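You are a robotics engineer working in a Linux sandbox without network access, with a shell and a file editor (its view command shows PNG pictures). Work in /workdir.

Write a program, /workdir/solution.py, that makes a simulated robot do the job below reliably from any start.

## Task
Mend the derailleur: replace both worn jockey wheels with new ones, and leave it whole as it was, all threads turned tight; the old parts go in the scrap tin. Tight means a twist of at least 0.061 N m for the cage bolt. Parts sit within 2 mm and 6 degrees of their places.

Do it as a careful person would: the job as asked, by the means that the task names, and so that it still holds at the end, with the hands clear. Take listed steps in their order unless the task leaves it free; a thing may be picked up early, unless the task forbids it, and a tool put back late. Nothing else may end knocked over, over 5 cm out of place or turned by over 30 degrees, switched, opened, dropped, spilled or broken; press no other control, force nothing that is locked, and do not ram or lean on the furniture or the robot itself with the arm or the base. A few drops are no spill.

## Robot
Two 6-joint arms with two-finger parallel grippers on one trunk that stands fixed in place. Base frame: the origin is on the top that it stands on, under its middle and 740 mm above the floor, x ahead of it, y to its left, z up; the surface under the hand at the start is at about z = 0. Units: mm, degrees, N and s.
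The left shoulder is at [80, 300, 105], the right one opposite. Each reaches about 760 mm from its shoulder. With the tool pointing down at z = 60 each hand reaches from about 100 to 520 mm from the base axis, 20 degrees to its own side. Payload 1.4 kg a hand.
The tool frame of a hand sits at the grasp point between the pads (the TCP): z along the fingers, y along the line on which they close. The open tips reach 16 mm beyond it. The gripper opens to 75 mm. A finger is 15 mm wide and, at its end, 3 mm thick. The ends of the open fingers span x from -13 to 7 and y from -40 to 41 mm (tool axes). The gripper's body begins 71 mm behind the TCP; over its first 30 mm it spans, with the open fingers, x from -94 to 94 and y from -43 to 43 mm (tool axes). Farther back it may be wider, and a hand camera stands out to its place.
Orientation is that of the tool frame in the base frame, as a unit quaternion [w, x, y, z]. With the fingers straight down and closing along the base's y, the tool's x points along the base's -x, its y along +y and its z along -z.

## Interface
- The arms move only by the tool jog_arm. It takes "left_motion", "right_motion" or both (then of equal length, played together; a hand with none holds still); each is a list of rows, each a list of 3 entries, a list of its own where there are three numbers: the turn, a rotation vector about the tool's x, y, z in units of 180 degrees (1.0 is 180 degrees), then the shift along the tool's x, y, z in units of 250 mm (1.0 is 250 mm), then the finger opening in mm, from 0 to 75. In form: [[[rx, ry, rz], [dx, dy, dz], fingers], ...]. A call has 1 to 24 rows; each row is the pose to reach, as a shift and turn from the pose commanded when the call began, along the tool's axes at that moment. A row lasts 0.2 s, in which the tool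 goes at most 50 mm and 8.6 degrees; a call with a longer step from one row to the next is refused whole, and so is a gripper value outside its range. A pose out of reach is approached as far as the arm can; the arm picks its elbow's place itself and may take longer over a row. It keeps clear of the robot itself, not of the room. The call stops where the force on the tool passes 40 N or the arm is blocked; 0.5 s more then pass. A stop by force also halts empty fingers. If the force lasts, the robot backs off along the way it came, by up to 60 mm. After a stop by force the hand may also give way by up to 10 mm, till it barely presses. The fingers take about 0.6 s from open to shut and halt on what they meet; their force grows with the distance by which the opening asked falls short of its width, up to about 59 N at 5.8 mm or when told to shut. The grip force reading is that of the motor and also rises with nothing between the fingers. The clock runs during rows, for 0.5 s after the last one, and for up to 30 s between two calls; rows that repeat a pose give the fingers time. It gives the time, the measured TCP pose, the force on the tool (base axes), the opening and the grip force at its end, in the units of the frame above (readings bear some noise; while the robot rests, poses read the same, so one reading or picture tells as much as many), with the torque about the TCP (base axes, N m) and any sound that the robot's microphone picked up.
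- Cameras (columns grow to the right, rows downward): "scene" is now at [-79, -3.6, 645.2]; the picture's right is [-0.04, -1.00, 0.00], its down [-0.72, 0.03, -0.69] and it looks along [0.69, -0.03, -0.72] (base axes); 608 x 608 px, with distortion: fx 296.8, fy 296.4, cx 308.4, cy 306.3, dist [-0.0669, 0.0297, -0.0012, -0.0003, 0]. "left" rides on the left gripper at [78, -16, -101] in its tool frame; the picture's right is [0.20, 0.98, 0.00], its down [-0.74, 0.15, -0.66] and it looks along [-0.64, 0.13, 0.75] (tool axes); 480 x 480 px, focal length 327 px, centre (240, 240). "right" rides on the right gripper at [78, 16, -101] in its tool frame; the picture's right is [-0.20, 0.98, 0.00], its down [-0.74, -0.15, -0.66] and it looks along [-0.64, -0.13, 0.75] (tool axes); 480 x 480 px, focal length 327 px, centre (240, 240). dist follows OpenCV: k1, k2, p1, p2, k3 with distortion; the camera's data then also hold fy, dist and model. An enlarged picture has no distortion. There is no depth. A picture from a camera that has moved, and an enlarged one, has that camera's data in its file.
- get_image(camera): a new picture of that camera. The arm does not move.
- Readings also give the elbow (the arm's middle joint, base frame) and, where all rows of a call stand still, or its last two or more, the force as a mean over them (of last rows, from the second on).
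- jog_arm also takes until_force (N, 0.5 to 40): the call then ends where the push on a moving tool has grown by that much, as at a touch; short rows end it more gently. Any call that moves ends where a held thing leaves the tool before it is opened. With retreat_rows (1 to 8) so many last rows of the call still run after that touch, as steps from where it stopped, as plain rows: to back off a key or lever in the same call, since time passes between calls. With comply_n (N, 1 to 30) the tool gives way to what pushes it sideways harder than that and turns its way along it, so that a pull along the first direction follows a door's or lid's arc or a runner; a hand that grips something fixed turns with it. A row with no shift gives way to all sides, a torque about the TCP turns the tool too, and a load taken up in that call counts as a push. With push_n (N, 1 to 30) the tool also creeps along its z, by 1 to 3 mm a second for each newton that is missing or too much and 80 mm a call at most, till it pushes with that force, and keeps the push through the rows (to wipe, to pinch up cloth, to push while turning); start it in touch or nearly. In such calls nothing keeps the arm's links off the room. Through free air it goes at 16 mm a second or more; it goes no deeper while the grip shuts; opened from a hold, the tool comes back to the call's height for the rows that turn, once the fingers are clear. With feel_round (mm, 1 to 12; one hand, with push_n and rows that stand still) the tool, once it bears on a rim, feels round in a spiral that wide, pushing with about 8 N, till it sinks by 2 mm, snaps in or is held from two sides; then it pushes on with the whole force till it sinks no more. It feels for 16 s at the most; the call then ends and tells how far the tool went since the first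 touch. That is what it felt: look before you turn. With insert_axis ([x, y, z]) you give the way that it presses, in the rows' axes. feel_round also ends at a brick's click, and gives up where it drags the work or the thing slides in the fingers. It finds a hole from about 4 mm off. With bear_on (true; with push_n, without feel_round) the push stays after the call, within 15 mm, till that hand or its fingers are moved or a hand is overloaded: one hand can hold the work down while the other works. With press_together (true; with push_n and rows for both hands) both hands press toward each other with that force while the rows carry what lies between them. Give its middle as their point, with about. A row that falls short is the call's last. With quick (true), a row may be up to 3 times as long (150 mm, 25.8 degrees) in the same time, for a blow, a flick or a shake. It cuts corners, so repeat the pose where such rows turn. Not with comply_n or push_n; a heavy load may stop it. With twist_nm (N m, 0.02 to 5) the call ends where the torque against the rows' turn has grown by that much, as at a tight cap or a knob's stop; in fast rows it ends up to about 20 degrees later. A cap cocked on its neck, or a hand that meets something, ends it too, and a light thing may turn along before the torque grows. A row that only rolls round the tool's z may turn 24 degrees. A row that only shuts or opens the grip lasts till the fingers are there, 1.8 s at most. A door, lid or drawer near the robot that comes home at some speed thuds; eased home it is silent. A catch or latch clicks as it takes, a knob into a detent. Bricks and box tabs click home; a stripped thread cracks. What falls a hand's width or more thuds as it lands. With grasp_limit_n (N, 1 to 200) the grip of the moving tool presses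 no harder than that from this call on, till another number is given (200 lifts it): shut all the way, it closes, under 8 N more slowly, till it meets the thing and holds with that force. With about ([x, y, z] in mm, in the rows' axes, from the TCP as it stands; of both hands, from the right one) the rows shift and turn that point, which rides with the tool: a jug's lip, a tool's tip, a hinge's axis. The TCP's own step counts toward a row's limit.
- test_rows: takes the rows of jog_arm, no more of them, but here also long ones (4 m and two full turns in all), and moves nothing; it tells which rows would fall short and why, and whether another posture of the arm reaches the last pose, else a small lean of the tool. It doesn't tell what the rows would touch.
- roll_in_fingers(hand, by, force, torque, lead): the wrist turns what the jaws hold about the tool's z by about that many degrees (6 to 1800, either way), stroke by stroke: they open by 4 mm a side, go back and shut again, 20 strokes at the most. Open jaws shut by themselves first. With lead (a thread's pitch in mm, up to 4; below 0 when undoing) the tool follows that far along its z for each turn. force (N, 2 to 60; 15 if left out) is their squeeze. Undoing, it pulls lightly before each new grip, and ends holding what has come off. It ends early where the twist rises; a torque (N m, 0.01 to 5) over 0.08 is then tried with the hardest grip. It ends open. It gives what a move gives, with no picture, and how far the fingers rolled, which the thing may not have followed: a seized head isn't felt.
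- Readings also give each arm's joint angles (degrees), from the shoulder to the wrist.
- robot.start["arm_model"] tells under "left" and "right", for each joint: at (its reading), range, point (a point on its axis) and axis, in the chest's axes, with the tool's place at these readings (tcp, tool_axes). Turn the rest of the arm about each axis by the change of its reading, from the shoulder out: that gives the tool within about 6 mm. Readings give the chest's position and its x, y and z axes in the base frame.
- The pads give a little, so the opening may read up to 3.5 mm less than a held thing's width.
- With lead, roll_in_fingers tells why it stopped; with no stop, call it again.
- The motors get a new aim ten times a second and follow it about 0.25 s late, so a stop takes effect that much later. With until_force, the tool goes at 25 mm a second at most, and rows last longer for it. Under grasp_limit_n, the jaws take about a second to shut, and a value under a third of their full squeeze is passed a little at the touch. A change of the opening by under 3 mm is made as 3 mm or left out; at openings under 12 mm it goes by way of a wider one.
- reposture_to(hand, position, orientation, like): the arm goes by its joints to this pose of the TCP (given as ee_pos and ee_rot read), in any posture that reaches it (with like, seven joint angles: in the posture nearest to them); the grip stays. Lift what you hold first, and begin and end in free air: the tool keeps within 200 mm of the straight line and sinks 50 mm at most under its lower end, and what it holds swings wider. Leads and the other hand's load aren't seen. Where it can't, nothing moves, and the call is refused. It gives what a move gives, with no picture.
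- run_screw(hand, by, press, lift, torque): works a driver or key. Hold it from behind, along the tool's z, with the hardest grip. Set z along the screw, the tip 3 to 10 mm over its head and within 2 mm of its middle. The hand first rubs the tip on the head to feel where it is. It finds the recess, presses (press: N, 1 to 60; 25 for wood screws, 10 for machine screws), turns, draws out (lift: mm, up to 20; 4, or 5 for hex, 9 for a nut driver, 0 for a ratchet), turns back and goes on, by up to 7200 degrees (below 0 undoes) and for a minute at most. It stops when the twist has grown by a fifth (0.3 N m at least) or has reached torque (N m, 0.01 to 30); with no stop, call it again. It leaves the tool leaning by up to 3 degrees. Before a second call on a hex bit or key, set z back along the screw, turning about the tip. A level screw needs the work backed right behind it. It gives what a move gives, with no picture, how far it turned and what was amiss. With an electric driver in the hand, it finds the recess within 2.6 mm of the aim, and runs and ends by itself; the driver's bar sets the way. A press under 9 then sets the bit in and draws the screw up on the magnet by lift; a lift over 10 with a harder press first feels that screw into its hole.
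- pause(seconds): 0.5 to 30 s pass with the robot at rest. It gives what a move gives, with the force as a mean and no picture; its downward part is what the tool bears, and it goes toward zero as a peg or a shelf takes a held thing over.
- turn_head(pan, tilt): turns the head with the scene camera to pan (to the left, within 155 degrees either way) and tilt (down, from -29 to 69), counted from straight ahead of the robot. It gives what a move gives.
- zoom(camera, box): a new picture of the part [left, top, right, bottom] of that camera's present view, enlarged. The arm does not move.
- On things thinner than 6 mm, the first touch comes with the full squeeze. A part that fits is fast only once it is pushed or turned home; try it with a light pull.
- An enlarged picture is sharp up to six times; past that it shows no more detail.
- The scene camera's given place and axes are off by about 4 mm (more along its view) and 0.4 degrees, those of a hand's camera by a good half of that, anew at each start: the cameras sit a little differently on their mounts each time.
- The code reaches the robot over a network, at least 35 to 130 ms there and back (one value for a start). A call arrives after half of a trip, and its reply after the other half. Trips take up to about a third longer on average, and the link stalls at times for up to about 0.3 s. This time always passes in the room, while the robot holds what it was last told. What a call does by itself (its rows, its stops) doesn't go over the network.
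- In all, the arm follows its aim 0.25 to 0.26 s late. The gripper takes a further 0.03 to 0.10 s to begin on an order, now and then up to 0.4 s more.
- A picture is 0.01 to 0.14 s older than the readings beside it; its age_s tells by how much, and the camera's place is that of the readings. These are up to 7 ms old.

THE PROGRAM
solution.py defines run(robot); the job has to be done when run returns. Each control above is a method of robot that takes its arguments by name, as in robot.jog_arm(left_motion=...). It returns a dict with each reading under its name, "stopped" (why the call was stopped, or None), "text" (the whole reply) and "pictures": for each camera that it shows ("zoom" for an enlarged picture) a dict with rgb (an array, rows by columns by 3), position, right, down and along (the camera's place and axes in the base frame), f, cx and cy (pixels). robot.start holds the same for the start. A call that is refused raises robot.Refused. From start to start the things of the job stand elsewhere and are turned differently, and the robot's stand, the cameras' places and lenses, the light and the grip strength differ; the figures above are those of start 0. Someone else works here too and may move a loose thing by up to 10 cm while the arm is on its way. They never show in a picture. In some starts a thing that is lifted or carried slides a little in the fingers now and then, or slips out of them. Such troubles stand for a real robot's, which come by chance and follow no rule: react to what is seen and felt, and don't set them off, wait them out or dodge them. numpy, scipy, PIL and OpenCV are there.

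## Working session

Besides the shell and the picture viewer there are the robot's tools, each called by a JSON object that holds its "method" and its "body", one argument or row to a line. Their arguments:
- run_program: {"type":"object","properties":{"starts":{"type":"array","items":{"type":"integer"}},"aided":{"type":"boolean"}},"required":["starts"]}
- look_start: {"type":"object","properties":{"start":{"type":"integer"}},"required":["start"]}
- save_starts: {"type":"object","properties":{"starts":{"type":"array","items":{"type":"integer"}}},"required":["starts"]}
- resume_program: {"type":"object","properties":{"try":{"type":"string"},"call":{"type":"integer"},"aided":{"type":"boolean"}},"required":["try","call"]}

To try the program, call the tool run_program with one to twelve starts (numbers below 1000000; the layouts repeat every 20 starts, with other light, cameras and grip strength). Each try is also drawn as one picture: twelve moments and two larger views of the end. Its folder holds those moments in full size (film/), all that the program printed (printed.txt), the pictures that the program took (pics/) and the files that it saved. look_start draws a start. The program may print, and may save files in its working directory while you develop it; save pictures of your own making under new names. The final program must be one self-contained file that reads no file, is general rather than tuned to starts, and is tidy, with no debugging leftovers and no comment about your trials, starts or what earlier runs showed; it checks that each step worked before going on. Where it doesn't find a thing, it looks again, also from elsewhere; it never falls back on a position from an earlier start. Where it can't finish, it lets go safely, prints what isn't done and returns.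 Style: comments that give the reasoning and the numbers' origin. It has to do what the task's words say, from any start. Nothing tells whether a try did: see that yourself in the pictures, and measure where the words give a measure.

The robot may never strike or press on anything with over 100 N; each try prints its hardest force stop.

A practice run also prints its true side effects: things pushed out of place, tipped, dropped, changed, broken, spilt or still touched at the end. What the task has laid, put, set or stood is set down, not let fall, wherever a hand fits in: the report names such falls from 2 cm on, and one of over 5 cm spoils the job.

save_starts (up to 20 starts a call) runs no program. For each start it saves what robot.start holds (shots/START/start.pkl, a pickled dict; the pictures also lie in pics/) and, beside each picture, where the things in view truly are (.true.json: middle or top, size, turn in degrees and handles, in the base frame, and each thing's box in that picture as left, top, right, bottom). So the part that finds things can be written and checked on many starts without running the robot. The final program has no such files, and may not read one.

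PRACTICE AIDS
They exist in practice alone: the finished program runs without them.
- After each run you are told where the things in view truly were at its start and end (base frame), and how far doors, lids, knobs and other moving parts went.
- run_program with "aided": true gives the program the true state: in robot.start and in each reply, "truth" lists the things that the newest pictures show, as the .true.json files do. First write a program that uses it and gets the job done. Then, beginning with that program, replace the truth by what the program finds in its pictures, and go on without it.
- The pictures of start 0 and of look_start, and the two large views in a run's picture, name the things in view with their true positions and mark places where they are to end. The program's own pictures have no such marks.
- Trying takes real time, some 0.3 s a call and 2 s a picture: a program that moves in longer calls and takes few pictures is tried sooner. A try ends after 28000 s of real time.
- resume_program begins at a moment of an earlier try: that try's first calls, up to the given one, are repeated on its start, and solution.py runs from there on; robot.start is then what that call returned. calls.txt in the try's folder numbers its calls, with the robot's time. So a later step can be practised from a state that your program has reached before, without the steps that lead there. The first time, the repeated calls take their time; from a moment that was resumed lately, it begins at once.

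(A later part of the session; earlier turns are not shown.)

```bash
cd /workdir/dev; cat p7_job.py p5_bench.py devhooks.py full.py
```

```text
# ----------------------------------------------------------------------------------------------
# The job.  The bolts need so little twist that the fingers turn them by their heads.
# ----------------------------------------------------------------------------------------------
LEAD = 0.8 / 360  # an M5 thread's rise in mm for each degree
THREAD = 2165.0   # degrees from tight to free: 4.8 mm of thread are in the post
TIGHT = 0.061     # N m, from the task


class Job(Handling):
    def __init__(self, robot):
        super().__init__(robot)
        self.out = [0.0, 0.0]  # degrees by which each bolt is undone

    def prepare(self):
        self.bench.survey()
        for hand in self.hands:
            self.park(hand)
        self.find_tin()
        for hand in reversed(self.hands):
            self.use(hand)

    def make_room(self):
        """Where the tin leaves no room for a finger beside the bolts' holder, it is pushed a little way off."""
        tin = self.bench.tin
        hole = min(tin.inverse()(np.c_[HOLES, (0, 0)])[:, :2], key=lambda hole: (np.abs(hole) - TIN_HALF).max())
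        gap, axis = max((abs(hole[axis]) - TIN_HALF[axis], axis) for axis in (0, 1))
        if gap < 15:  # an open finger reaches 13 mm from the bolt
            outward = tin.R[:, axis] * np.sign(hole[axis])
            start = vec(*(tin.p + (TIN_HALF[axis] + 14) * outward)[:2], HOLDER_TOP + 3.5)
            square = tin.yaw + 90 * (1 - axis)  # the shut fingers push with the back of one of them
            hand, yaw = min(((hand, hand.bearing(start) + wrap(square - hand.bearing(start), 180)) for hand in self.hands),
                            key=lambda way: way[0].strain(way[0].at(start, way[1])))
            self.use(hand)
            self.hover(hand, start, yaw, 0)
            hand.move(hand.at(start, yaw), 30)
            hand.settle(hand.at(start, yaw), 2, (-1, 1))
            hand.move(hand.at(start - (10 + 21 - gap) * outward, yaw), 15)  # 10 mm till it touches
            self.find_tin()

    # -- the bolts ------------------------------------------------------------------------------
    def sweep(self, hand, place):
        """The widest range of headings, up to half a turn, over which a hand stands upright on a place."""
        yaws, best, run = hand.bearing(np.r_[place, 0]) + np.arange(-110, 111, 10), [0], []
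        for yaw in yaws:
            run = run + [yaw] if hand.strain(tips_at(place, PLATE_Z + 8, yaw)) < 2.5 else []
            best = max(best, run, key=len)
        middle, half = (best[0] + best[-1]) / 2, min(90.0, max(0.0, (best[-1] - best[0]) / 2 - 5))
        return middle - half, middle + half

    def bolt_hand(self, index):
        """The hand that turns a bolt in the fewest strokes, of those that reach its hole in the holder,
        and the two headings of its strokes."""
        ways, bolt = [], self.bench.bolts[index]
        for hand in [hand for hand in self.hands if hand.load is bolt] or self.hands:
            low, high = self.sweep(hand, self.bench.posts[index])
            cost = self.approach(hand, bolt, self.holder_seats(bolt)[0].pose, 10)[0]
            ways.append((cost - (high - low) / 40 + 0.5 * (hand is not self.working), hand, low, high))
        say("bolt hand", [(w[1].side, np.array([w[0], *w[2:]])) for w in ways])  # DEV
        return min(ways, key=lambda way: way[0])[1:]

    def see_hole(self, hand, index, least=0.4):
        """Where one of the plate's holes seems to be, if the plate lies on the posts as it should."""
        guess, hole = level(self.bench.plate.pose.p, PLATE_Z, self.bench.plate.pose.yaw), vec(0, 72 * index - 36, 0)
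        view = hand.zoom(guess(hole), 20)
        fit = find_part(view, PLATE.shape, guess, spread_of((2, 2, 0.01), 0.01), self.bench.hulls(self.bench.parts[2:]), wide=5)
        note_fit("hole %d" % index, view, fit, guess)  # DEV
        if fit.share < least:
            raise Trouble("the cage plate is not on its posts")
        return fit.pose(hole)

    def tips_on(self, out):
        """The fingertips' height on a bolt that is so many degrees out: on its head, clear of the plate."""
        return PLATE_Z + 2.0 + 0.75 * LEAD * np.clip(out, 0, THREAD)

    def turn_bolt(self, index, degrees, **limit):
        """Turns a bolt out (or, below 0, in) stroke by stroke, and lets go.  Tells whether a limit on the twist ended it."""
        hand, low, high = self.bolt_hand(index)
        bolt, way, count = self.bench.bolts[index], np.sign(degrees), int(np.ceil(abs(degrees) / (high - low)))
        first = low if way > 0 else high
        last = first + degrees / count
        self.use(hand)
        if hand.load is None:
            self.hover(hand, vec(*self.bench.posts[index], PLATE_Z + 15), first, BOLT.opening)
            self.bench.posts[index] = self.see_hole(hand, index)[:2]
            hand.move(tips_at(self.bench.posts[index], self.tips_on(self.out[index]), first), 30)
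        for stroke in range(1, count + 1):
            place = self.bench.posts[index]
            if hand.load is None:
                hand.settle(tips_at(place, self.tips_on(self.out[index]), first), 1.5, (-0.9, 0.9), 8)
            hand.load, begin = None, hand.pose.yaw
            press = 1.0 if way < 0 and self.out[index] > THREAD / 2 else 0.0  # mm, so that the thread catches
            ended = hand.swing(place, self.tips_on(self.out[index] + last - first) - press, last, 0,
                               grasp_limit_n=FULL_GRIP, **limit)
            show(hand, "stroke %d %d" % (index, self.out[index]))  # DEV
            if abs(hand.width - BOLT.width) > 2.5:
                raise Trouble("the %s is not between the fingers" % bolt.name)
            self.out[index] += wrap(hand.pose.yaw - begin - 90 * way) + 90 * way
            bolt.pose = level(place, BOLT_Z + LEAD * np.clip(self.out[index], 0, THREAD))
            if ended or stroke == count:
                hand.fingers(BOLT.opening)
                hand.move(hand.pose.shifted(z=12), 40)
                return ended
            hand.swing(place, self.tips_on(self.out[index]), first, BOLT.opening)
            if stroke % 4 == 1 and hand.look():
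                with suppress(Trouble):  # the derailleur gives way a little in its cradle
                    self.bench.posts[index] = self.see_hole(hand, index)[:2]

    def undo(self, index, out):
        """Turns a bolt till it is about so many degrees out."""
        if self.out[index] < out - 20:
            self.turn_bolt(index, out - self.out[index])

    def lifts_free(self, hand, index):
        """Lifts a held bolt out of its hole.  A plate that came along by 5 mm would seem to lie 3.5 mm aside."""
        hand.look()
        start, before = hand.pose, self.see_hole(hand, index, 0)
        for rise in (5, 13):
            stopped = hand.move(start.shifted(z=rise), 15)
            hand.look()
            moved = norm(self.see_hole(hand, index, 0) - before)
            say("lift test %.1f, rose %.1f" % (moved, hand.pose.p[2] - start.p[2]))  # DEV
            if stopped or moved > 2:
                return False
        return hand.pose.p[2] > start.p[2] + 7

    def unscrew(self, index):
        """Undoes a bolt and stands it in the holder.  A free bolt is easily upset, so its thread is to end
        in the middle of a stroke after which the fingers keep hold of it."""
        bolt, (hand, low, high) = self.bench.bolts[index], self.bolt_hand(index)
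        if bolt.pose.p[2] >= BOLT_Z and hand.load is None:
            self.use(hand)
            self.undo(index, THREAD - (high - low) / 2)
            self.grasp(hand, bolt, low)
            hand.swing(self.bench.posts[index], hand.pose(vec(0, 0, TIP_Z))[2], high, 0)
            show(hand, "last stroke %d %d" % (index, self.out[index]))  # DEV
            self.out[index] += high - low
            start = hand.pose
            if not self.lifts_free(hand, index):
                raise self.put_back(hand, start)
        self.move_part(bolt, self.holder_seats(bolt))

    def start_bolt(self, index):
        """Sets a bolt into its hole and gives it half of its turns, which leave the plate free to shift."""
        bolt, (hand, low, high) = self.bench.bolts[index], self.bolt_hand(index)
        if bolt.pose.p[2] < BOLT_Z or hand.load:
            self.use(hand)
            if hand.load is None:
                self.take(hand, bolt, self.approach(hand, bolt, bolt.pose)[1])
                self.see_load(hand)
            self.hover(hand, vec(*self.bench.posts[index], PLATE_Z + 16), high)
            self.bench.posts[index] = self.see_hole(hand, index)[:2]
            mouth = BOLT_Z + LEAD * THREAD
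            self.insert(hand, Seat(level(self.bench.posts[index], mouth), PLATE_Z - mouth), high)
            self.out[index], bolt.pose = THREAD, level(self.bench.posts[index], mouth)
        if self.out[index] > THREAD / 2 + 20:
            self.turn_bolt(index, THREAD / 2 - self.out[index])

    def tighten(self, index):
        """Runs a bolt in till the twist rises, nips it up with twice the twist that is asked for, and then
        checks that it stands up to a third more than that.  The fingers slip before it can be stripped."""
        bolt = self.bench.bolts[index]
        self.start_bolt(index)
        if not self.turn_bolt(index, -1.5 * THREAD, twist_nm=1.3 * TIGHT):
            self.out[index], bolt.pose = THREAD, level(bolt.pose.p, BOLT_Z + LEAD * THREAD)
            self.unscrew(index)
            raise Trouble("the thread of the %s did not catch" % bolt.name)
        say("tight at", self.out[index])  # DEV
        self.out[index] = 0.0
        self.turn_bolt(index, -120, twist_nm=2 * TIGHT)
        if not self.turn_bolt(index, -120, twist_nm=1.3 * TIGHT):
            raise Trouble("the %s is not tight" % bolt.name)
        check(self, self.working, bolt)  # DEV

    # -- the plate and the wheels ---------------------------------------------------------------
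    def plate_off(self):
        """Lays the plate on its rails, or on the mat where the tin is in the way."""
        plate, rails = self.bench.plate, level(RAILS, RAIL_TOP + 3)
        clear = room_between(rails(PLATE.outline), placed(TIN_HULL, self.bench.tin)) > 3
        self.carry(plate, lambda: [Seat(rails)] if clear else self.spots(plate))

    def scrap(self, index):
        wheel, other = self.bench.worn[index], self.bench.worn[1 - index]

        def seats():
            places = [self.bench.tin(vec(x, 0, TIN_FLOOR + 4)) for x in (-26, 26)]
            return [Seat(Pose(place)) for place in places if norm(place - other.pose.p) > 30]

        if wheel.pose.p[2] > WHEEL_Z - 2:
            wheel.pose = level(self.bench.posts[index], WHEEL_Z)
        if not self.bench.in_tin(wheel):
            self.carry(wheel, seats)

    def fit_wheel(self, index):
        self.carry(self.bench.new[index], lambda: [Seat(level(self.bench.posts[index], WHEEL_Z), 8.6)], [index])

    def plate_on(self):
        def seats():
            a, b = self.bench.posts
            return [Seat(level((a + b) / 2, PLATE_Z, np.degrees(np.arctan2(a[0] - b[0], b[1] - a[1]))), 1.6)]

        if self.bench.plate.pose.p[2] > WHEEL_Z:  # it lies askew on the cage, and is to be taken flat
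            self.plate_off()
        self.carry(self.bench.plate, seats, [0, 1])
        if not self.plate_sits(self.working):
            raise Trouble("the cage plate did not sit on its posts")

    def plate_sits(self, hand):
        """Each hole has to lie over the middle of its wheel, as seen from two sides.  An end that stands on
        its post instead of round it is 1.6 mm high, and so seems to lie in different places."""
        plate, offsets, slants = self.bench.plate, [], []
        for yaw in self.sweep(hand, plate.pose.p[:2]):
            self.hover(hand, plate.pose.p + up(18), yaw, 75)
            for index, wheel in enumerate(self.bench.new):
                hole = self.see_hole(hand, index)
                view = hand.zoom(wheel.pose.p, 24)
                fit = find_part(view, NEW.shape, level(wheel.pose.p, WHEEL_Z), spread_of((2, 2, 0.01), (0.01, 0.01, 4)),
                                placed(PLATE.hull, plate.pose), TEETH, 4)
                note_fit("wheel %d" % index, view, fit)  # DEV
                if fit.share < 0.4:
                    raise Trouble("the %s does not lie flat under the plate" % wheel.name)
                sight = view.camera.p - hole
                offsets.append((hole - fit.pose.p)[:2])
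                slants.append(sight[:2] / sight[2])
        offsets, slants = np.array(offsets), np.array(slants)
        apart = slants[:2] - slants[2:]
        heights = ((offsets[2:] - offsets[:2]) * apart).sum(1) / (apart ** 2).sum(1)
        say("plate heights", heights, offsets.ravel(), np.ravel(self.bench.posts))  # DEV
        return heights.max() < 1.0 and np.linalg.norm(offsets, axis=1).max() < 1.6  # both have 0.3 mm of play

    def steps(self):
        """The first bolt stays half in while the other is worked, so that the plate is always held."""
        return [("finding the board", self.prepare),
                ("making room at the holder", self.make_room),
                ("easing the right cage bolt", self.undo, 0, THREAD / 2),
                ("taking out the left cage bolt", self.unscrew, 1),
                ("taking out the right cage bolt", self.unscrew, 0),
                ("taking off the cage plate", self.plate_off),
                ("scrapping the right worn wheel", self.scrap, 0),
                ("scrapping the left worn wheel", self.scrap, 1),
                ("fitting the right new wheel", self.fit_wheel, 0),
                ("fitting the left new wheel", self.fit_wheel, 1),
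                ("putting the cage plate back", self.plate_on),
                ("starting the right cage bolt", self.start_bolt, 0),
                ("starting the left cage bolt", self.start_bolt, 1),
                ("tightening the left cage bolt", self.tighten, 1),
                ("tightening the right cage bolt", self.tighten, 0)]

    def get_clear(self):
        """After trouble the working hand lets go of all but a load, and rises."""
        hand = self.working
        if hand:
            if hand.load is None:
                hand.fingers(min(75, hand.width + 12))
            hand.move(hand.pose.shifted(z=max(0.0, CLEAR_Z - hand.place[2])), 40)

    def attempt(self, step, *arguments):
        """Tries a step up to four times; each step takes up the work from wherever it stands."""
        trouble = None
        for _ in range(4):
            try:
                if isinstance(trouble, Lost) and trouble.part.kind is not BOLT:
                    self.seek(trouble.part)
                return step(*arguments)
            except (Trouble, self.robot.Refused) as new_trouble:
                trouble = new_trouble
                say("TROUBLE", trouble, CALLS)  # DEV
                snapshot(self)  # DEV
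            with suppress(Trouble, self.robot.Refused):
                self.get_clear()
        raise trouble

    def do(self, first=0):
        steps = self.steps()
        for number, (name, *step) in enumerate(steps):
            if number < first:  # DEV
                continue  # DEV
            say("STEP", number, name, CALLS)  # DEV
            checkpoint("%d" % number, self.robot, self)  # DEV
            try:
                self.attempt(*step)
            except (Trouble, self.robot.Refused) as trouble:
                print("Stopped: %s.  Not done: %s." % (trouble, "; ".join(name for name, *_ in steps[number:])))
                break
        else:
            print("Both jockey wheels are replaced and both bolts are tight.")
        for last_step in (self.lay_aside, self.withdraw):
            try:
                self.attempt(last_step)
            except (Trouble, self.robot.Refused) as trouble:
                print("Not cleared away: %s." % trouble)


# ----------------------------------------------------------------------------------------------
# What stands where.
# ----------------------------------------------------------------------------------------------
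def level(place, z, yaw=0.0):
    return Pose((place[0], place[1], z), about_z(yaw))


# Heights of the parts' origins when they are home.
WHEEL_Z, PLATE_Z, BOLT_Z = 50.0, 58.0, 50.0


class Bench:
    """The board's pose in the base frame, and all that is on it in the board frame."""

    def __init__(self, robot):
        self.robot, self.board, self.tin = robot, None, None
        self.posts = [post.copy() for post in POSTS]
        ends = ("right", "left")
        self.bolts = [Part(end + " cage bolt", BOLT, level(post, BOLT_Z)) for end, post in zip(ends, POSTS)]
        self.worn = [Part(end + " worn wheel", WORN, level(post, WHEEL_Z)) for end, post in zip(ends, POSTS)]
        self.new = [Part(end + " new wheel", NEW, level(peg, PEG_TOP + 4)) for end, peg in zip(ends, PEGS)]
        self.plate = Part("cage plate", PLATE, level(np.mean(POSTS, 0), PLATE_Z))
        self.parts = [*self.bolts, *self.worn, *self.new, self.plate]
        self.hands = [Hand(robot, side, self) for side in ("right", "left")]

    def hulls(self, but=()):
        """Stand-ins for the loose parts, wherever they lie or are held."""
        held = {hand.load: hand.pose @ hand.grip for hand in self.hands if hand.load}
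        return [solid for part in self.parts if part not in but for solid in placed(part.kind.hull, held.get(part, part.pose))]

    def landmarks(self):
        """The solids that a camera finds itself by, and those that may hide them."""
        return FIXTURES + DERAILLEUR, DRIVER + self.hulls() + (placed(TIN_HULL, self.tin) if self.tin else [])

    def tall(self):
        return DRIVER + BEHIND

    def obstacles(self, but=()):
        return FIXTURES[1:] + DERAILLEUR + DRIVER + BEHIND + placed(TIN_WALLS, self.tin) + self.hulls(but)

    def in_tin(self, part):
        place = self.tin.inverse()(part.pose.p)
        return bool((np.abs(place[:2]) < TIN_HALF).all() and place[2] < TIN_HEIGHT)

    def resting(self, part):
        """A wheel's or the plate's pose if it went straight down; the origin of each is 4 mm over its underside."""
        solids = FIXTURES + DERAILLEUR + placed(TIN_WALLS + [TIN_BOTTOM], self.tin) + self.hulls(but=[part])
        down = np.array([[0, 0, -1.0]])
        depth = min(first_hit(solids, vec(x, y, 100), down, ANY)[0][0] for x, y, _ in [part.pose.p, *part.pose(part.kind.outline)])
        return level(part.pose.p, max(100 - depth, 0) + 4, part.pose.yaw)

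    def scene_view(self):
        """The head's view of the board, with the camera in the board frame; None if it is not seen."""
        whole = self.robot.zoom(camera="scene", box=[0, 0, 608, 608])["pictures"]["zoom"]
        view = View(whole, camera_of(whole))
        fit = find_board(view)
        note_fit("board", view, fit)  # DEV
        if fit.agreeing < 200 or fit.share < 0.5:
            return None
        # The board lies flat; the fit's height and tilt are the camera's errors.
        board = level(view.on_level(view.project(fit.pose.p), 0.0)[0], 0.0, fit.pose.yaw)
        if self.board is None or norm(board.p - self.board.p) > 8 or abs(wrap(board.yaw - self.board.yaw)) > 2:
            self.board = board
            for hand in self.hands:
                hand.forget_board()
        view.camera = fit.pose.inverse() @ view.camera
        return view

    def survey(self):
        """Finds the board, turning the head if it must."""
        view = self.scene_view()
        for pan, tilt in ((0, 50), (30, 50), (-30, 50), (0, 35), (0, 65)):
            if view is None:
                self.robot.turn_head(pan=pan, tilt=tilt)
                view = self.scene_view()
        if view is None:
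            raise Trouble("the job board is not to be seen")
        return view

    def see_tin(self, view, guess=None):
        """Where the tin seems to be, and the share of it that bears that out."""
        pose, share = find_tin(view, FIXTURES[1:] + DERAILLEUR + DRIVER + BEHIND + self.hulls(), guess)
        say("  tin", pose.p, "%.1f %.2f" % (pose.yaw, share), guess and pose.p - guess.p)  # DEV
        return pose, share

# ---- development hooks ----
import pickle, time as _time
np.set_printoptions(precision=2, suppress=True, linewidth=200)
LOOKS = []
VERBOSE = 0
def say(*a):
    with open('dev.txt', 'a') as f: print(*a, file=f)
def draw(view, fits, name):
    im = cv2.resize(view.rgb, None, fx=2, fy=2, interpolation=cv2.INTER_CUBIC)
    for fit in fits:
        if hasattr(fit, 'pixels'):
            for u, g in zip(fit.pixels, fit.agree):
                cv2.circle(im, tuple(int(v) for v in np.round((u * 2 + .5) * 16)), 22, (0, 255, 0) if g else (255, 0, 255), -1, cv2.LINE_AA, 4)
    cv2.imwrite(name, im[..., ::-1], [cv2.IMWRITE_JPEG_QUALITY, 90])
def note_look(hand, view, fit, guess, chi):
    n = len(LOOKS); tip = hand.mount.inverse()(vec(0, 0, TIP_Z))
    LOOKS.append(dict(rgb=cv2.imencode('.jpg', view.rgb, [cv2.IMWRITE_JPEG_QUALITY, 97])[1], side=hand.side, f=view.f, centre=view.centre, p=view.camera.p, R=view.camera.R, mp=hand.mount.p, mR=hand.mount.R, width=hand.width, q=hand.q, t=hand.reply['time'], info=fit.information, n=fit.agreeing, share=fit.share, heading=hand.heading.copy(), bp=hand.bench.board.p, bR=hand.bench.board.R))
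    if VERBOSE > 0 or chi < 0 or chi > 20: say('  look', n, hand.side, 't', hand.reply['time'], 'fit', fit.agreeing, round(fit.share, 2), 'tip', fit.pose(tip), 'surprise', fit.pose(tip) - guess(tip), 'yaw %.1f tilt %.1f' % (hand.pose.yaw, hand.pose.tilt), 'chi %.0f' % chi)
    if chi < 0 or chi > 20: draw(view, [fit], 'look%03d.jpg' % n)
def note_settle(hand, miss, change, urge):
    if VERBOSE > 1: say('    settle', -miss, 'change', change, 'urge', urge.max())
def show(hand, tag=''):
    r = hand.reply
    say(tag, hand.side[0], 't', r['time'], 'tip', hand.pose(vec(0, 0, TIP_Z)), 'yaw %.1f tilt %.1f' % (hand.pose.yaw, hand.pose.tilt), 'w', hand.width, 'grip', r[hand.side + '_gripper_force'], 'F', hand.force, 'T', r[hand.side + '_wrist_torque'], r['stopped'] or '', extra(r))
def extra(r):
    return ' | '.join(l for l in r['text'].split('\n') if not l.startswith(('left_', 'right_', 'time', 'chest', 'head', 'left joints', 'right joints')))
def truth(robot, *names, cam='scene', box=None):
    r = robot.get_image(camera=cam) if box is None else robot.zoom(camera=cam, box=box)
    for o in r.get('truth', []):
        if 'centre' in o and any(n in o['name'] for n in names): say('   truth', o['name'], o['centre'], o['yaw'], o['tilt'])
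SENDS = []
def note_send(hand, batch, options, reply):
    CALLS[1] = reply['time']; q0 = hand.q.copy(); c0 = hand.command_q(); cs = []; c = c0
    for b in batch: c = hand.joints_at(b, c); cs.append(c)
    hand.read(reply)
    SENDS.append(dict(side=hand.side, q0=q0, c0=c0, cs=np.array(cs), q1=hand.q.copy(), t=reply['time'], opt=options, w=hand.width, F=hand.force, T=reply[hand.side + '_wrist_torque'], stopped=reply['stopped']))
def save():
    pickle.dump(SENDS, open('sends.pkl', 'wb'))
    pickle.dump(LOOKS, open('looks.pkl', 'wb'))

CALLS = [0, 0]
class Counted:
    def __init__(self, robot): self._r = robot; self.start = robot.start; self.Refused = robot.Refused
    def __getattr__(self, name):
        f = getattr(self._r, name)
        def g(**k):
            r = f(**k); CALLS[0] += 1
            if 'truth' in r: self.truth = r['truth']
            return r
        return g
def checkpoint(name, robot, obj):
    class P(pickle.Pickler):
        def persistent_id(self, o):
            if o is robot: return 'robot'
            if isinstance(o, type) and globals().get(o.__name__) is o and o.__module__ == Pose.__module__: return o.__name__
            for k in ('NEW', 'WORN', 'PLATE', 'BOLT'):
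                if o is globals()[k]: return k
    with open('ck_%s.pkl' % name, 'wb') as f: P(f).dump((CALLS[0], obj))
    say('CHECKPOINT', name, 'call', CALLS[0])
def restore(path, robot):
    class U(pickle.Unpickler):
        def persistent_load(self, i): return robot if i == 'robot' else globals()[i]
    CALLS[0], obj = U(open(path, 'rb')).load()
    return obj
FITS = []
def note_fit(name, view, fit, guess=None):
    n = len(FITS)
    FITS.append(dict(name=name, rgb=cv2.imencode('.jpg', view.rgb, [cv2.IMWRITE_JPEG_QUALITY, 97])[1], f=view.f, centre=view.centre, cp=view.camera.p, cR=view.camera.R, hidden=np.packbits(view.hidden), ratio=view.mat_ratio, p=fit.pose.p, R=fit.pose.R, gp=guess and guess.p, gR=guess and guess.R))
    d = guess.step_to(fit.pose) if guess else np.zeros(6)
    say('  fit', n, name, fit.agreeing, round(fit.share, 2), fit.pose.p, 'yaw %.1f tilt %.1f' % (fit.pose.yaw, fit.pose.tilt), 'moved', d[:3], np.degrees(d[3:]))
    draw(view, [fit], 'fit%03d.jpg' % n)
def check(job, hand, part):
    r = job.robot.get_image(camera=hand.side); b = job.bench.board.p
    key = {id(NEW): 'red', id(WORN): 'worn', id(PLATE): 'plate', id(BOLT): 'bolt'}[id(part.kind)]
    say('DONE', part.name, part.pose.p, 't', hand.reply['time'], 'calls', CALLS[0], [(o['centre'], o['yaw'], o['tilt']) for o in r.get('truth', []) if 'centre' in o and key in o['name']])
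_save0 = save
def save():
    _save0(); pickle.dump(FITS, open('fits.pkl', 'wb'))

def snapshot(job):
    r = job.robot.zoom(camera='scene', box=[150, 200, 470, 520])
    say('   snapshot', [(o['name'], o.get('centre'), o.get('yaw'), o.get('tilt')) for o in r.get('truth', [])])
    if job.working: job.robot.get_image(camera=job.working.side)
def run(robot):
    robot = Counted(robot)
    try: Job(robot).do()
    finally: save()
```

```bash
cd /workdir/dev; cat p2_model.py; cat p3_vis.py
```

```text
# ----------------------------------------------------------------------------------------------
# The job board and the parts.
# ----------------------------------------------------------------------------------------------
MAT_Z, MAT_HALF = 9.0, (135, 280)
FIXTURES = [
    box(-134.45, 134.25, -279.8, 279.8, -2, MAT_Z, MAT, 6),  # the mat; its shadow makes its side seem 2 mm taller
    box(-63.8, -16.1, -61.9, -18.6, MAT_Z, 42.4, WOOD, 3),   # block under the cage's end
    box(-53.2, -41.9, 50.2, 77.7, MAT_Z, 30.5, WOOD, 3),     # four cheeks round the derailleur
    box(-3.4, 43.7, 77.5, 91.3, MAT_Z, 30.5, WOOD, 3),
    box(-3.4, 43.7, 36.6, 50.0, MAT_Z, 30.5, WOOD, 3),
    box(81.0, 92.3, 37.9, 65.7, MAT_Z, 30.5, WOOD, 3),
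    box(69.6, 100.8, -126.2, -94.4, MAT_Z, 48.6, WOOD, 3),   # the driver's stand
    box(-101.9, -88.0, -141.1, -89.6, MAT_Z, 26.6, WOOD, 3),  # holder for the bolts
    box(-103.6, -65.0, -203.2, -196.0, MAT_Z, 20.8, WOOD, 3),  # two rails for the plate
    box(-103.6, -65.0, -234.9, -227.9, MAT_Z, 20.8, WOOD, 3),
    cylinder(90, 150, 8.6, MAT_Z, 21, WOOD, 3),              # four pegs for wheels
    cylinder(90, 215, 8.6, MAT_Z, 21, WOOD, 3),
    cylinder(-70, 145, 8.6, MAT_Z, 21, WOOD),
    cylinder(-70, 230, 8.6, MAT_Z, 21, WOOD),
]
DERAILLEUR = [
    cylinder(-26, 64, 14.6, MAT_Z, 44.6, DARK, 3),           # the cage's pivot
    box(-14, 48, 50.5, 77.4, MAT_Z, 36.5, DARK),             # the link and its steel cover
    box(-7.6, 43, 53.9, 73.6, 36.5, 37.0, STEEL, 3),
    box(42, 80, 37, 77, MAT_Z, 48, VAGUE),                   # hanger end and barrel adjuster
    box(46, 72, 70, 100, 18, 36, VAGUE),
    box(-49, -31, -36, 36, 42.4, 46, VAGUE),                 # inner cage plate
    box(-46, -20, 40, 60, 42.4, 46, VAGUE),
    *[cylinder(-40, y, 13.5, 42.4, 46, VAGUE) for y in (-36, 36)],
    box(-25.5, -16.3, -46, -26, 42.4, 46, VAGUE),            # two lugs of the block hold its end
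    box(-63.7, -54.5, -46, -26, 42.4, 46, VAGUE),
]
DRIVER = [box(76, 94, -150, -70, 114, 134, VAGUE), cylinder(85, -110, 6, 49, 114, VAGUE)]
BEHIND = [box(180, 500, -240, 240, 0, 300, VAGUE)]           # the leaflet stands there
POSTS, POST_TOP = [vec(-40, -36), vec(-40, 36)], 56.0
PEGS, PEG_TOP = [vec(-70, 145), vec(-70, 230)], 21.0
HOLES, HOLDER_TOP = [vec(-95, -129), vec(-95, -101)], 27.0
RAILS, RAIL_TOP = vec(-84, -215), 21.0

TIN_HALF, TIN_HEIGHT, TIN_FLOOR = (62.5, 50), 26.0, 4.0
TIN_WALLS = [box(*sides, 0, TIN_HEIGHT, VAGUE)
             for sides in ((-63, -59, -50, 50), (59, 63, -50, 50), (-63, 63, -50, -46), (-63, 63, 46, 50))]
TIN_BOTTOM = box(-63, 63, -50, 50, 0, TIN_FLOOR, VAGUE)
TIN_HULL = [box(-66, 66, -54, 54, 0, TIN_HEIGHT + 2, VAGUE)]


def wheel_shape(stuff, hub, disc, hole, root, tip):
    """A jockey wheel of eleven teeth, about its middle: the radii of its disc and of the holes in that,
    and a tooth's (radius, half width) at its root and at its tip."""
    tooth = Solid([(root[0], -root[1]), (tip[0], -tip[1]), tip, root], -1.1, 1.1, stuff, 1.5)
    holes = [(x, y, hole) for x, y in ring(0, 0, 14.25, 11)]
    return [cylinder(0, 0, disc, -1.1, 1.1, stuff, 1.5, holes), cylinder(0, 0, 10.5, -4, 3.7, hub, 1.5),
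            *[tooth.at(Pose(R=about_z(k * 360 / 11))) for k in range(11)]]


def plate_shape():
    """The cage plate, about the middle of its top.  Steel mirrors the room, so only that face is sought."""
    solids = [box(-7.75, 7.75, -30, 30, 0, 0, STEEL, 1.5), box(-7, 7, -30, 30, -3, -0.2, VAGUE)]
    for end in (-36, 36):
        solids += [cylinder(0, end, 11.9, 0, 0, STEEL, 1.0, [(0, end, 2.95)]),
                   cylinder(0, end, 11, -4, -3, VAGUE, holes=[(0, end, 9)])]
    return solids


POST = [cylinder(0, 0, 4.2, -0.3, -0.3, STEEL, 0.5), cylinder(0, 0, 2.35, -0.29, -0.29, DARK, 0.4)]


@dataclass(eq=False)
class Kind:
    """What parts of one sort share."""
    shape: list      # solids whose edges the cameras seek
    hull: list       # plain solids that stand for it as an obstacle
    radius: float
    top: float       # heights over its origin: of its top, and of the fingertips that take it
    tips: float
    width: float     # what the fingers read when they hold it
    opening: float
    slide: np.ndarray  # how it may slide and swing between the pads: a covariance in tool axes
    turns: tuple = (0,)
    hover: float = 6.0  # how high over its place it is held to be looked at

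    @property
    def outline(self):
        return np.array([(x, y, 0) for solid in self.hull for x, y in solid.outline])


TEETH = tuple(range(-16, 17, 4))  # a wheel looks the same every 32.7 degrees
DISC = [cylinder(0, 0, 26, -1.5, 1.5, VAGUE), cylinder(0, 0, 12, -4, 4, VAGUE)]
NEW = Kind(wheel_shape(RED, STEEL, 18.4, 2.22, (17.9, 4.25), (25.3, 0.93)), DISC, 26, 4, -3.8, 47.5, 62,
           spread_of((2, 0.6, 0.7), (0.7, 3, 4)), TEETH)
WORN = Kind(wheel_shape(DARK, DARK, 18.8, 1.95, (17.9, 3.75), (24.4, 0.1)), DISC, 26, 4, -3.0, 46.5, 62, NEW.slide, TEETH)
PLATE = Kind(plate_shape(), [box(-9, 9, -30, 30, -4, 0.5, VAGUE), *[cylinder(0, y, 13, -4, 0.5, VAGUE) for y in (-36, 36)]],
             48, 0, -5.0, 15.2, 30, spread_of((2, 0.3, 0.7), (0.5, 2, 0.5)), tuple(range(-14, 15, 2)))
# An M5 bolt, about its tip: 8 mm of thread, the first of them chamfered, under a head 5 mm high.
# The head's rounded top shows no sure edge, so the bolt's tilt is not sought.
BOLT = Kind([cylinder(0, 0, 2.52, 1.05, 8, STEEL, 0.4), cylinder(0, 0, 4.25, 8, 8, STEEL, 0.5), cylinder(0, 0, 4.1, 8.2, 12.5, VAGUE)],
            [cylinder(0, 0, 5, 0, 13, VAGUE)], 8, 13, 9.6, 6.2, 19, spread_of((1, 0.15, 0.3), 0.01), hover=12)


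@dataclass(eq=False)
class Part:
    name: str
    kind: Kind
    pose: Pose  # where it was last seen or set down


# ----------------------------------------------------------------------------------------------
# The hand, in tool axes.
# ----------------------------------------------------------------------------------------------
TIP_Z = 15.0
HAND_F = 327.0  # a hand camera's focal length in px
# Straight stretches of one finger's outline, y counted outward from its pad: (from, to, points,
# the side on which the background lies).
FINGER_LINES = [((6.06, 3.41, 11), (5.95, 7.39, -11), 12, 1), ((6.07, 10.71, -20), (5.92, 21.72, -46), 14, 1),
                ((-9.96, 0, 10), (-46.69, 0, -40), 20, -1)]
FINGER_TIP = [(6, 0, 15), (6, 3, 15), (-7, 0, 15), (-7, 3, 15)]
FINGER_KNEE = [(6, 0, -15), (6, 8.5, -15), (-28, 0, -15), (-28, 8.5, -15)]
FINGER_ROOT = [(6, 0, -66), (6, 25, -52), (6, 28, -70), (-62, 0, -62), (-62, 25, -62)]
PALM = [(x, y, z) for x in (14, -90) for y in (-75, 75) for z in (-70, -100)]


def hand_outline(opening):
    """Points on the fingers and on the gripper's body, to keep them clear of things."""
    def frame(x0, x1, y0, y1, z, spacing):
        xs, ys = (np.linspace(a, b, int((b - a) / spacing) + 2) for a, b in ((x0, x1), (y0, y1)))
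        return [(x, y, z) for x in xs for y in ys]

    finger = [point for z in (15, 10, 5, 0, -5, -10, -20, -35, -50, -65)
              for point in frame(-7 + 0.7 * (z - 15), 6, 0, np.interp(z, (-52, -15, 15), (25, 8.5, 3)), z, 4 if z > -15 else 12)]
    finger = np.array(finger) + vec(0, opening / 2, 0)
    return np.vstack([finger, finger * vec(1, -1, 1), *[frame(-94, 94, -43, 43, z, 15) for z in (-71, -90, -110, -130)]])

# ----------------------------------------------------------------------------------------------
# Seeing: a model's edges are drawn into a picture, and its pose is bent till they lie on the
# picture's own edges.
# ----------------------------------------------------------------------------------------------
EITHER_WAY = np.full(3, np.nan)  # a mix for an edge whose colours are not known
# A surface's tint is its red-to-green ratio over that of the mat; it is the same in any light.
GREY_TINT, WOOD_TINT = 1.19, 1.41


def rise_in(change, mixes):
    """How much of a change in colour goes the way that an edge should."""
    known = (change * mixes).sum(-1)
    return np.where(np.isnan(known), 0.6 * np.linalg.norm(change, axis=-1), known)


class View:
    """A picture without distortion, the camera's pose, and the part of it that fingers hide."""

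    def __init__(self, picture, camera, mat_ratio=None):
        self.rgb, self.camera = picture["rgb"], camera
        self.f, self.centre = picture["f"], vec(picture["cx"], picture["cy"]) - 0.5
        self.size = np.array(self.rgb.shape[1::-1])
        self.hidden = np.zeros(self.rgb.shape[:2], bool)
        self._smooth = {}
        # The mat's red-to-green ratio takes the light's colour out of what follows.  Nothing else
        # of any size is as green, so it is the lowest ratio that a fiftieth of a wide view has.
        pixels = cv2.resize(self.rgb, (120, 120), interpolation=cv2.INTER_AREA).reshape(-1, 3).astype(float)
        ratios = (pixels[:, 0] / (pixels[:, 1] + 1))[(pixels[:, 1] > 30) & (pixels.max(1) < 240)]
        self.mat_ratio = mat_ratio or float(np.median(ratios[ratios < np.percentile(ratios, 2) + 0.07]))

    def smooth(self, sigma):
        if sigma not in self._smooth:
            self._smooth[sigma] = cv2.GaussianBlur(self.rgb.astype(np.float32), (0, 0), sigma)
        return self._smooth[sigma]

    def project(self, points):
        local = self.camera.inverse()(points)
        return local[..., :2] / np.maximum(local[..., 2:], 1.0) * self.f + self.centre

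    def depth(self, points):
        return (points - self.camera.p) @ self.camera.R[:, 2]

    def rays(self, pixels):
        pixels = np.atleast_2d(pixels)
        return np.c_[(pixels - self.centre) / self.f, np.ones(len(pixels))] @ self.camera.R.T

    def on_level(self, pixels, z):
        rays = self.rays(pixels)
        return self.camera.p + rays * (z - self.camera.p[2]) / rays[:, 2:]

    def shows(self, pixels):
        inside = ((pixels > 3) & (pixels < self.size - 4)).all(-1)
        index = np.clip(pixels, 0, self.size - 1).astype(int)
        return inside & ~self.hidden[index[..., 1], index[..., 0]]

    def sample(self, pixels, sigma):
        pixels = pixels.astype(np.float32)
        return cv2.remap(self.smooth(sigma), pixels[..., 0], pixels[..., 1], cv2.INTER_LINEAR,
                         borderMode=cv2.BORDER_REPLICATE)

    def colours(self, points, others=()):
        """Tint and green level at a grid of points; NaN where unseen or where one of others shows."""
        pixels = self.project(points)
        colours = self.sample(pixels, 0.9)
        seen = self.shows(pixels) & (self.depth(points) > 30)
        seen[seen] = first_hit(others, self.camera.p, points[seen] - self.camera.p, ANY)[1] == ANY
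        return np.where(seen, [colours[..., 0] / (colours[..., 1] + 1) / self.mat_ratio, colours[..., 1]], np.nan)

    def hide_fingers(self, tool, opening):
        mask = np.zeros(self.hidden.shape, np.uint8)
        pieces = [(np.array(piece) + vec(0, opening / 2, 0)) * vec(1, sign, 1)
                  for piece in (FINGER_TIP + FINGER_KNEE, FINGER_KNEE + FINGER_ROOT) for sign in (1, -1)]
        for piece in pieces + [PALM]:
            corners = np.round(self.project(tool(piece))).astype(np.int32)
            cv2.fillConvexPoly(mask, cv2.convexHull(corners), 1)
        grow = 11  # px: the width of the blur
        self.hidden = cv2.dilate(mask, cv2.getStructuringElement(cv2.MORPH_ELLIPSE, (grow, grow))) > 0

    def contrast(self):
        """For each pair of stuffs, the mix of R, G and B that rises from the first to the second."""
        warm = 1.5 * vec(1, -self.mat_ratio, 0)  # zero on the mat, in light and in shadow alike
        table = np.zeros((ANY + 1, ANY + 1, 3))
        for a, b, mix in [(MAT, WOOD, warm), (DARK, WOOD, warm), (DARK, MAT, vec(0, 1, 0)),
                          (DARK, STEEL, vec(0.3, 0.4, 0.3)), (MAT, STEEL, vec(1, -0.4 * self.mat_ratio, 0)),
                          (RED, STEEL, vec(-0.6, 1, 0)), (MAT, RED, warm), (STEEL, WOOD, vec(1, 0, -1)),
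                          (ANY, RED, vec(0.6, -0.8, 0)), (DARK, ANY, vec(0, 1, 0)), (ANY, STEEL, EITHER_WAY)]:
            table[a, b], table[b, a] = mix, -mix
        return table

    def across(self, points, ways):
        """Where edge points fall in the picture, and the directions across their edges."""
        pixels = self.project(points)
        along = self.project(points + 0.1 * ways) - pixels
        length = np.linalg.norm(along, axis=1) + 1e-9
        return pixels, np.c_[-along[:, 1], along[:, 0]] / length[:, None], length

    def expected_edges(self, solids, others=(), beyond=WOOD):
        """The solids' edge points that should show as a border between two known stuffs."""
        found = [solid.edges(self.camera.p) for solid in solids]
        points, ways = np.vstack([f[0] for f in found]), np.vstack([f[1] for f in found])
        pixels, normals, length = self.across(points, ways)
        depth = self.depth(points)
        keep = (depth > 30) & self.shows(pixels) & (length * depth > 0.03 * self.f)  # not seen end on
        points, pixels, normals, depth = points[keep], pixels[keep], normals[keep], depth[keep]
        gap = 2.5 * max(1.0, self.f / 500)  # both stuffs must reach this far, in px
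        probes = np.vstack([pixels + step * normals for step in (0, -0.4 * gap, 0.4 * gap, -gap, gap)])
        reach, stuff = first_hit([*solids, *others], self.camera.p, self.rays(probes), beyond)
        reach, stuff = reach.reshape(5, -1), stuff.reshape(5, -1)
        mixes = self.contrast()[stuff[1], stuff[2]]
        keep = (reach[0] > depth - 1) & (stuff[1] == stuff[3]) & (stuff[2] == stuff[4]) & mixes.any(1)
        return points[keep], normals[keep], mixes[keep]

    def seek_edges(self, points, normals, mixes, reach):
        """Along each normal, the steepest rise within reach px: its place and its steepness."""
        pixels, steps = self.project(points), np.arange(-reach - 0.5, reach + 0.75, 0.5)
        lines = pixels[:, None] + steps[:, None] * normals[:, None]
        along = np.c_[normals[:, 1], -normals[:, 0]][:, None]
        colours = sum(self.sample(lines + side * along, 1.5 if reach > 5 else 0.9) for side in (-1.5, 0, 1.5)) / 3
        rise, steps, rows = rise_in(colours[:, 2:] - colours[:, :-2], mixes[:, None]), steps[1:-1], np.arange(len(points))
        best = np.argmax(rise * (1 - 0.5 * (steps / reach) ** 2), 1)  # the nearer of two is favoured
        for _ in range(3):
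            best = np.clip(best, 1, len(steps) - 2)
            best += np.argmax([rise[rows, best + k] for k in (-1, 0, 1)], 0) - 1
        best = np.clip(best, 1, len(steps) - 2)
        a, b, c = (rise[rows, best + k] for k in (-1, 0, 1))
        offset = steps[best] + 0.5 * np.clip((a - c) / np.minimum(2 * (a - 2 * b + c), -1e-6), -1, 1)
        peak = (b >= a) & (b >= c) & (b > 1.2)  # grey levels a px; less than that is grain
        return pixels + offset[:, None] * normals, np.where(peak, b, 0.0)

    def slopes(self, points, normals, about):
        """Px that each point moves across its edge for a shift, and a turn about a place, of the model."""
        local = self.camera.inverse()(points)
        shift = np.c_[normals, -(normals * local[:, :2]).sum(1) / local[:, 2]] * self.f / local[:, 2:]
        shift = shift @ self.camera.R.T
        return np.c_[shift, np.cross(points - about, shift)]

    def support(self, points, normals, mixes, sigma):
        """For each of many placings of the same edge points, how well the picture bears it out."""
        pixels = self.project(points)
        rise = self.sample(pixels + sigma / 2 * normals, sigma) - self.sample(pixels - sigma / 2 * normals, sigma)
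        return (np.clip(rise_in(rise, mixes) / 8, -0.3, 1) * self.shows(pixels)).sum(-1)


class Fit:
    """A fitted pose, the edge points that bore it out, and what they told (an inverse covariance)."""

    def __init__(self, pose, agreeing=0, expected=0, information=np.zeros((6, 6))):
        self.pose, self.agreeing, self.expected, self.information = pose, agreeing, expected, information
        self.share = agreeing / max(expected, 1)


def fit_edges(view, guess, spread, edges_at, reaches, moves_camera, start=None):
    """Robust Gauss-Newton fit of the camera's or a part's pose; spread is the guess's covariance."""
    pose, stiffness = start or guess, np.linalg.inv(spread)
    fit = Fit(pose)
    for reach in reaches:
        if moves_camera:
            view.camera = pose
        points, normals, mixes = edges_at(pose)
        if len(points) < 6:
            return Fit(pose)
        found, steepness = view.seek_edges(points, normals, mixes, reach)
        own = pose.inverse()(points)
        for round_ in range(5):
            if moves_camera:
                view.camera = pose
            else:
                points = pose(own)
            misses = ((found - view.project(points)) * normals).sum(1)
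            slopes = view.slopes(points, normals, pose.p) * (-1 if moves_camera else 1)
            weights = np.clip(steepness / 5, 0, 1) / (1 + (misses / max(reach / (2 + round_), 0.6)) ** 2) ** 2
            information = slopes.T @ (slopes * weights[:, None])
            pull = slopes.T @ (weights * misses) - stiffness @ guess.step_to(pose)
            pose = pose.stepped(np.linalg.solve(information + stiffness, pull))
        agree = (steepness > 0) & (np.abs(misses) < max(1.0, view.f / 600))
        fit = Fit(pose, int(agree.sum()), len(points), information)
        fit.pixels, fit.agree = view.project(points), agree  # DEV
    if moves_camera:
        view.camera = pose
    return fit


def find_camera(view, solids, others, spread, lost):
    """The camera's pose over the board.  When lost, turns of up to 8 degrees are searched first."""
    guess = start = view.camera
    if lost:
        points, normals, mixes = view.expected_edges(solids, others)
        if len(points) < 20:
            return Fit(guess)
        pick = np.linspace(0, len(points) - 1, min(len(points), 200)).astype(int)
        nod = np.arange(-8, 8.1, 0.6)
        turns = Rotation.from_rotvec([(a, b, c) for a in nod for b in nod for c in range(-6, 7, 2)], degrees=True)
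        turns = turns.as_matrix()
        local = np.einsum("nj,vjk->vnk", guess.inverse()(points[pick]), turns)
        best = np.argmax(view.support(guess(local), normals[pick], mixes[pick], 3.0))
        start = Pose(guess.p, guess.R @ turns[best])
    reaches = (14, 10, 7, 4, 3) if lost else (9, 5, 3)
    return fit_edges(view, guess, spread, lambda pose: view.expected_edges(solids, others), reaches, True, start)


def find_part(view, shape, guess, spread, others=(), turns=(0,), wide=None, beyond=ANY):
    """A part's pose in the board frame.  Level shifts of up to wide mm and the given turns about
    its own axis are searched first; spread is how far it may then be bent from there."""
    def edges_at(pose):
        return view.expected_edges(placed(shape, pose), others, beyond)

    size = view.f / max(30.0, float(view.depth(guess.p)))  # px to a mm
    start, best = guess, 0.0
    for angle in turns if wide else ():
        turned = guess @ Pose(R=about_z(angle))
        points, normals, mixes = edges_at(turned)
        if len(points) >= 6:
            pick = np.linspace(0, len(points) - 1, min(len(points), 120)).astype(int)
            step = max(wide / 12, 2 / size)
            grid = np.arange(-wide, wide + step / 2, step)
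            shifts = np.array([(x, y, 0) for x in grid for y in grid])
            scores = view.support(points[pick] + shifts[:, None], normals[pick], mixes[pick], round(0.7 * step * size, 1))
            if scores.max() / len(pick) > best:
                start, best = turned.shifted(*shifts[scores.argmax()]), scores.max() / len(pick)
    return fit_edges(view, Pose(guess.p, start.R), spread, edges_at, (9, 5, 3), False, start)


def level_grid(xs, ys, z, step):
    """Points on a level; rows go along x and columns along y."""
    x, y = np.meshgrid(np.arange(*xs, step), np.arange(*ys, step), indexing="ij")
    return np.dstack([x, y, np.full(x.shape, float(z))])


def find_rectangle(grid, evidence, half, band, guess=None):
    """The pose of the rectangle that best holds the evidence for it (1) and keeps that against it (-1)
    in a band round it, and its score in square mm.  A guess is kept as far as the evidence leaves it open."""
    step = grid[1, 0, 0] - grid[0, 0, 0]
    reach = int(norm(np.add(half, band)) / step) + 1
    around = level_grid((-reach, reach + 1), (-reach, reach + 1), 0, 1) * step
    evidence, best = np.pad(evidence.astype(np.float32), reach), (-np.inf, None)
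    for yaw in guess.yaw + np.arange(-4, 5, 2) if guess else range(-90, 90, 2):
        outside = (np.abs(around @ about_z(yaw))[..., :2] - half).max(2)
        stencil = np.clip(-2 * outside / step, -1, 1) * (outside < band)
        scores = cv2.matchTemplate(evidence, stencil.astype(np.float32), cv2.TM_CCORR) * step ** 2
        if guess:  # a mm of straying must gain what it would along 15 mm of outline
            scores = scores - 30 * (np.linalg.norm(grid[..., :2] - guess.p[:2], axis=2) + abs(yaw - guess.yaw))
        index = np.unravel_index(scores.argmax(), scores.shape)
        if scores[index] > best[0]:
            best = scores[index], Pose((*grid[index][:2], 0), about_z(yaw))
    return best[::-1]


def find_board(view):
    """Fit of the board's pose in the frame that the view's camera is given in."""
    grid = level_grid((0, 750), (-600, 600), MAT_Z, 5)  # all that the arms reach
    tint = view.colours(grid)[0]
    rough = find_rectangle(grid, 1.0 * (np.abs(tint - 1) < 0.08) - (tint > WOOD_TINT - 0.1), MAT_HALF, 25)[0]
    fits = [find_part(view, FIXTURES + DERAILLEUR, rough @ Pose(R=about_z(yaw)), spread_of((15, 15, 5), (0.5, 0.5, 3)),
                      DRIVER, beyond=WOOD) for yaw in (0, 180)]
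    return max(fits, key=lambda fit: fit.agreeing)


def find_tin(view, others, guess=None):
    """The scrap tin is the one large grey thing on the board: its pose, and how much of it shows.
    A place counts for it where it looks grey both at the height of its foot and of its rim."""
    evidence = 1.0
    for z in (MAT_Z + 2, MAT_Z + TIN_HEIGHT):
        grid = level_grid((-180, 160), (-330, 330), z, 2.5)
        off = np.abs(view.colours(grid, others)[0] - GREY_TINT)
        evidence = np.minimum(evidence, np.nan_to_num(np.clip((0.1 - off) / 0.03, -1, 1)))
    pose, score = find_rectangle(grid, evidence, TIN_HALF, 16, guess)
    return pose.shifted(z=MAT_Z), score / (4 * np.prod(TIN_HALF))


def find_on_mat(view, half, others):
    """The best patch of a given size that is not green where the mat should be bare, and how much of it shows."""
    grid = level_grid(*[(8 - edge, edge - 8) for edge in MAT_HALF], MAT_Z + 3, 2.5)
    pose, score = find_rectangle(grid, np.nan_to_num(np.sign(view.colours(grid, others)[0] - 1.1)), half, 0)
    return pose, score / (4 * np.prod(half))


def find_mount(picture, guess, opening):
    """A hand camera's true pose in its tool frame, from the outline of the open fingers."""
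    points, ways, outward = [], [], []
    for sign in (1, -1):
        for a, b, count, background in FINGER_LINES:
            a, b = ((vec(*end) + vec(0, opening / 2, 0)) * vec(1, sign, 1) for end in (a, b))
            points += list(np.linspace(a, b, count))
            ways += [(b - a) / norm(b - a)] * count
            outward += [vec(0, sign * background, 0)] * count
    view, points = View(picture, guess), np.array(points)
    pixels, normals, _ = view.across(points, np.array(ways))
    normals *= np.sign(((view.project(points + outward) - pixels) * normals).sum(1))[:, None]
    mixes = np.tile((0.5, 0.5, 0.0), (len(points), 1))  # the fingers are darker than all behind them
    # The mounts differ by about 2 mm and a quarter of a degree; four times that is searched.
    grid = np.arange(-8, 8.1, 1.0)
    shifts = np.array([(a, b, c) for a in grid for b in grid for c in grid])
    best = shifts[np.argmax(view.support(points - shifts[:, None], normals, mixes, 2.0))]
    return fit_edges(view, guess, spread_of(2.5, 0.25), lambda pose: (points, normals, mixes), (6, 4, 3), True,
                     guess.shifted(*best))
```

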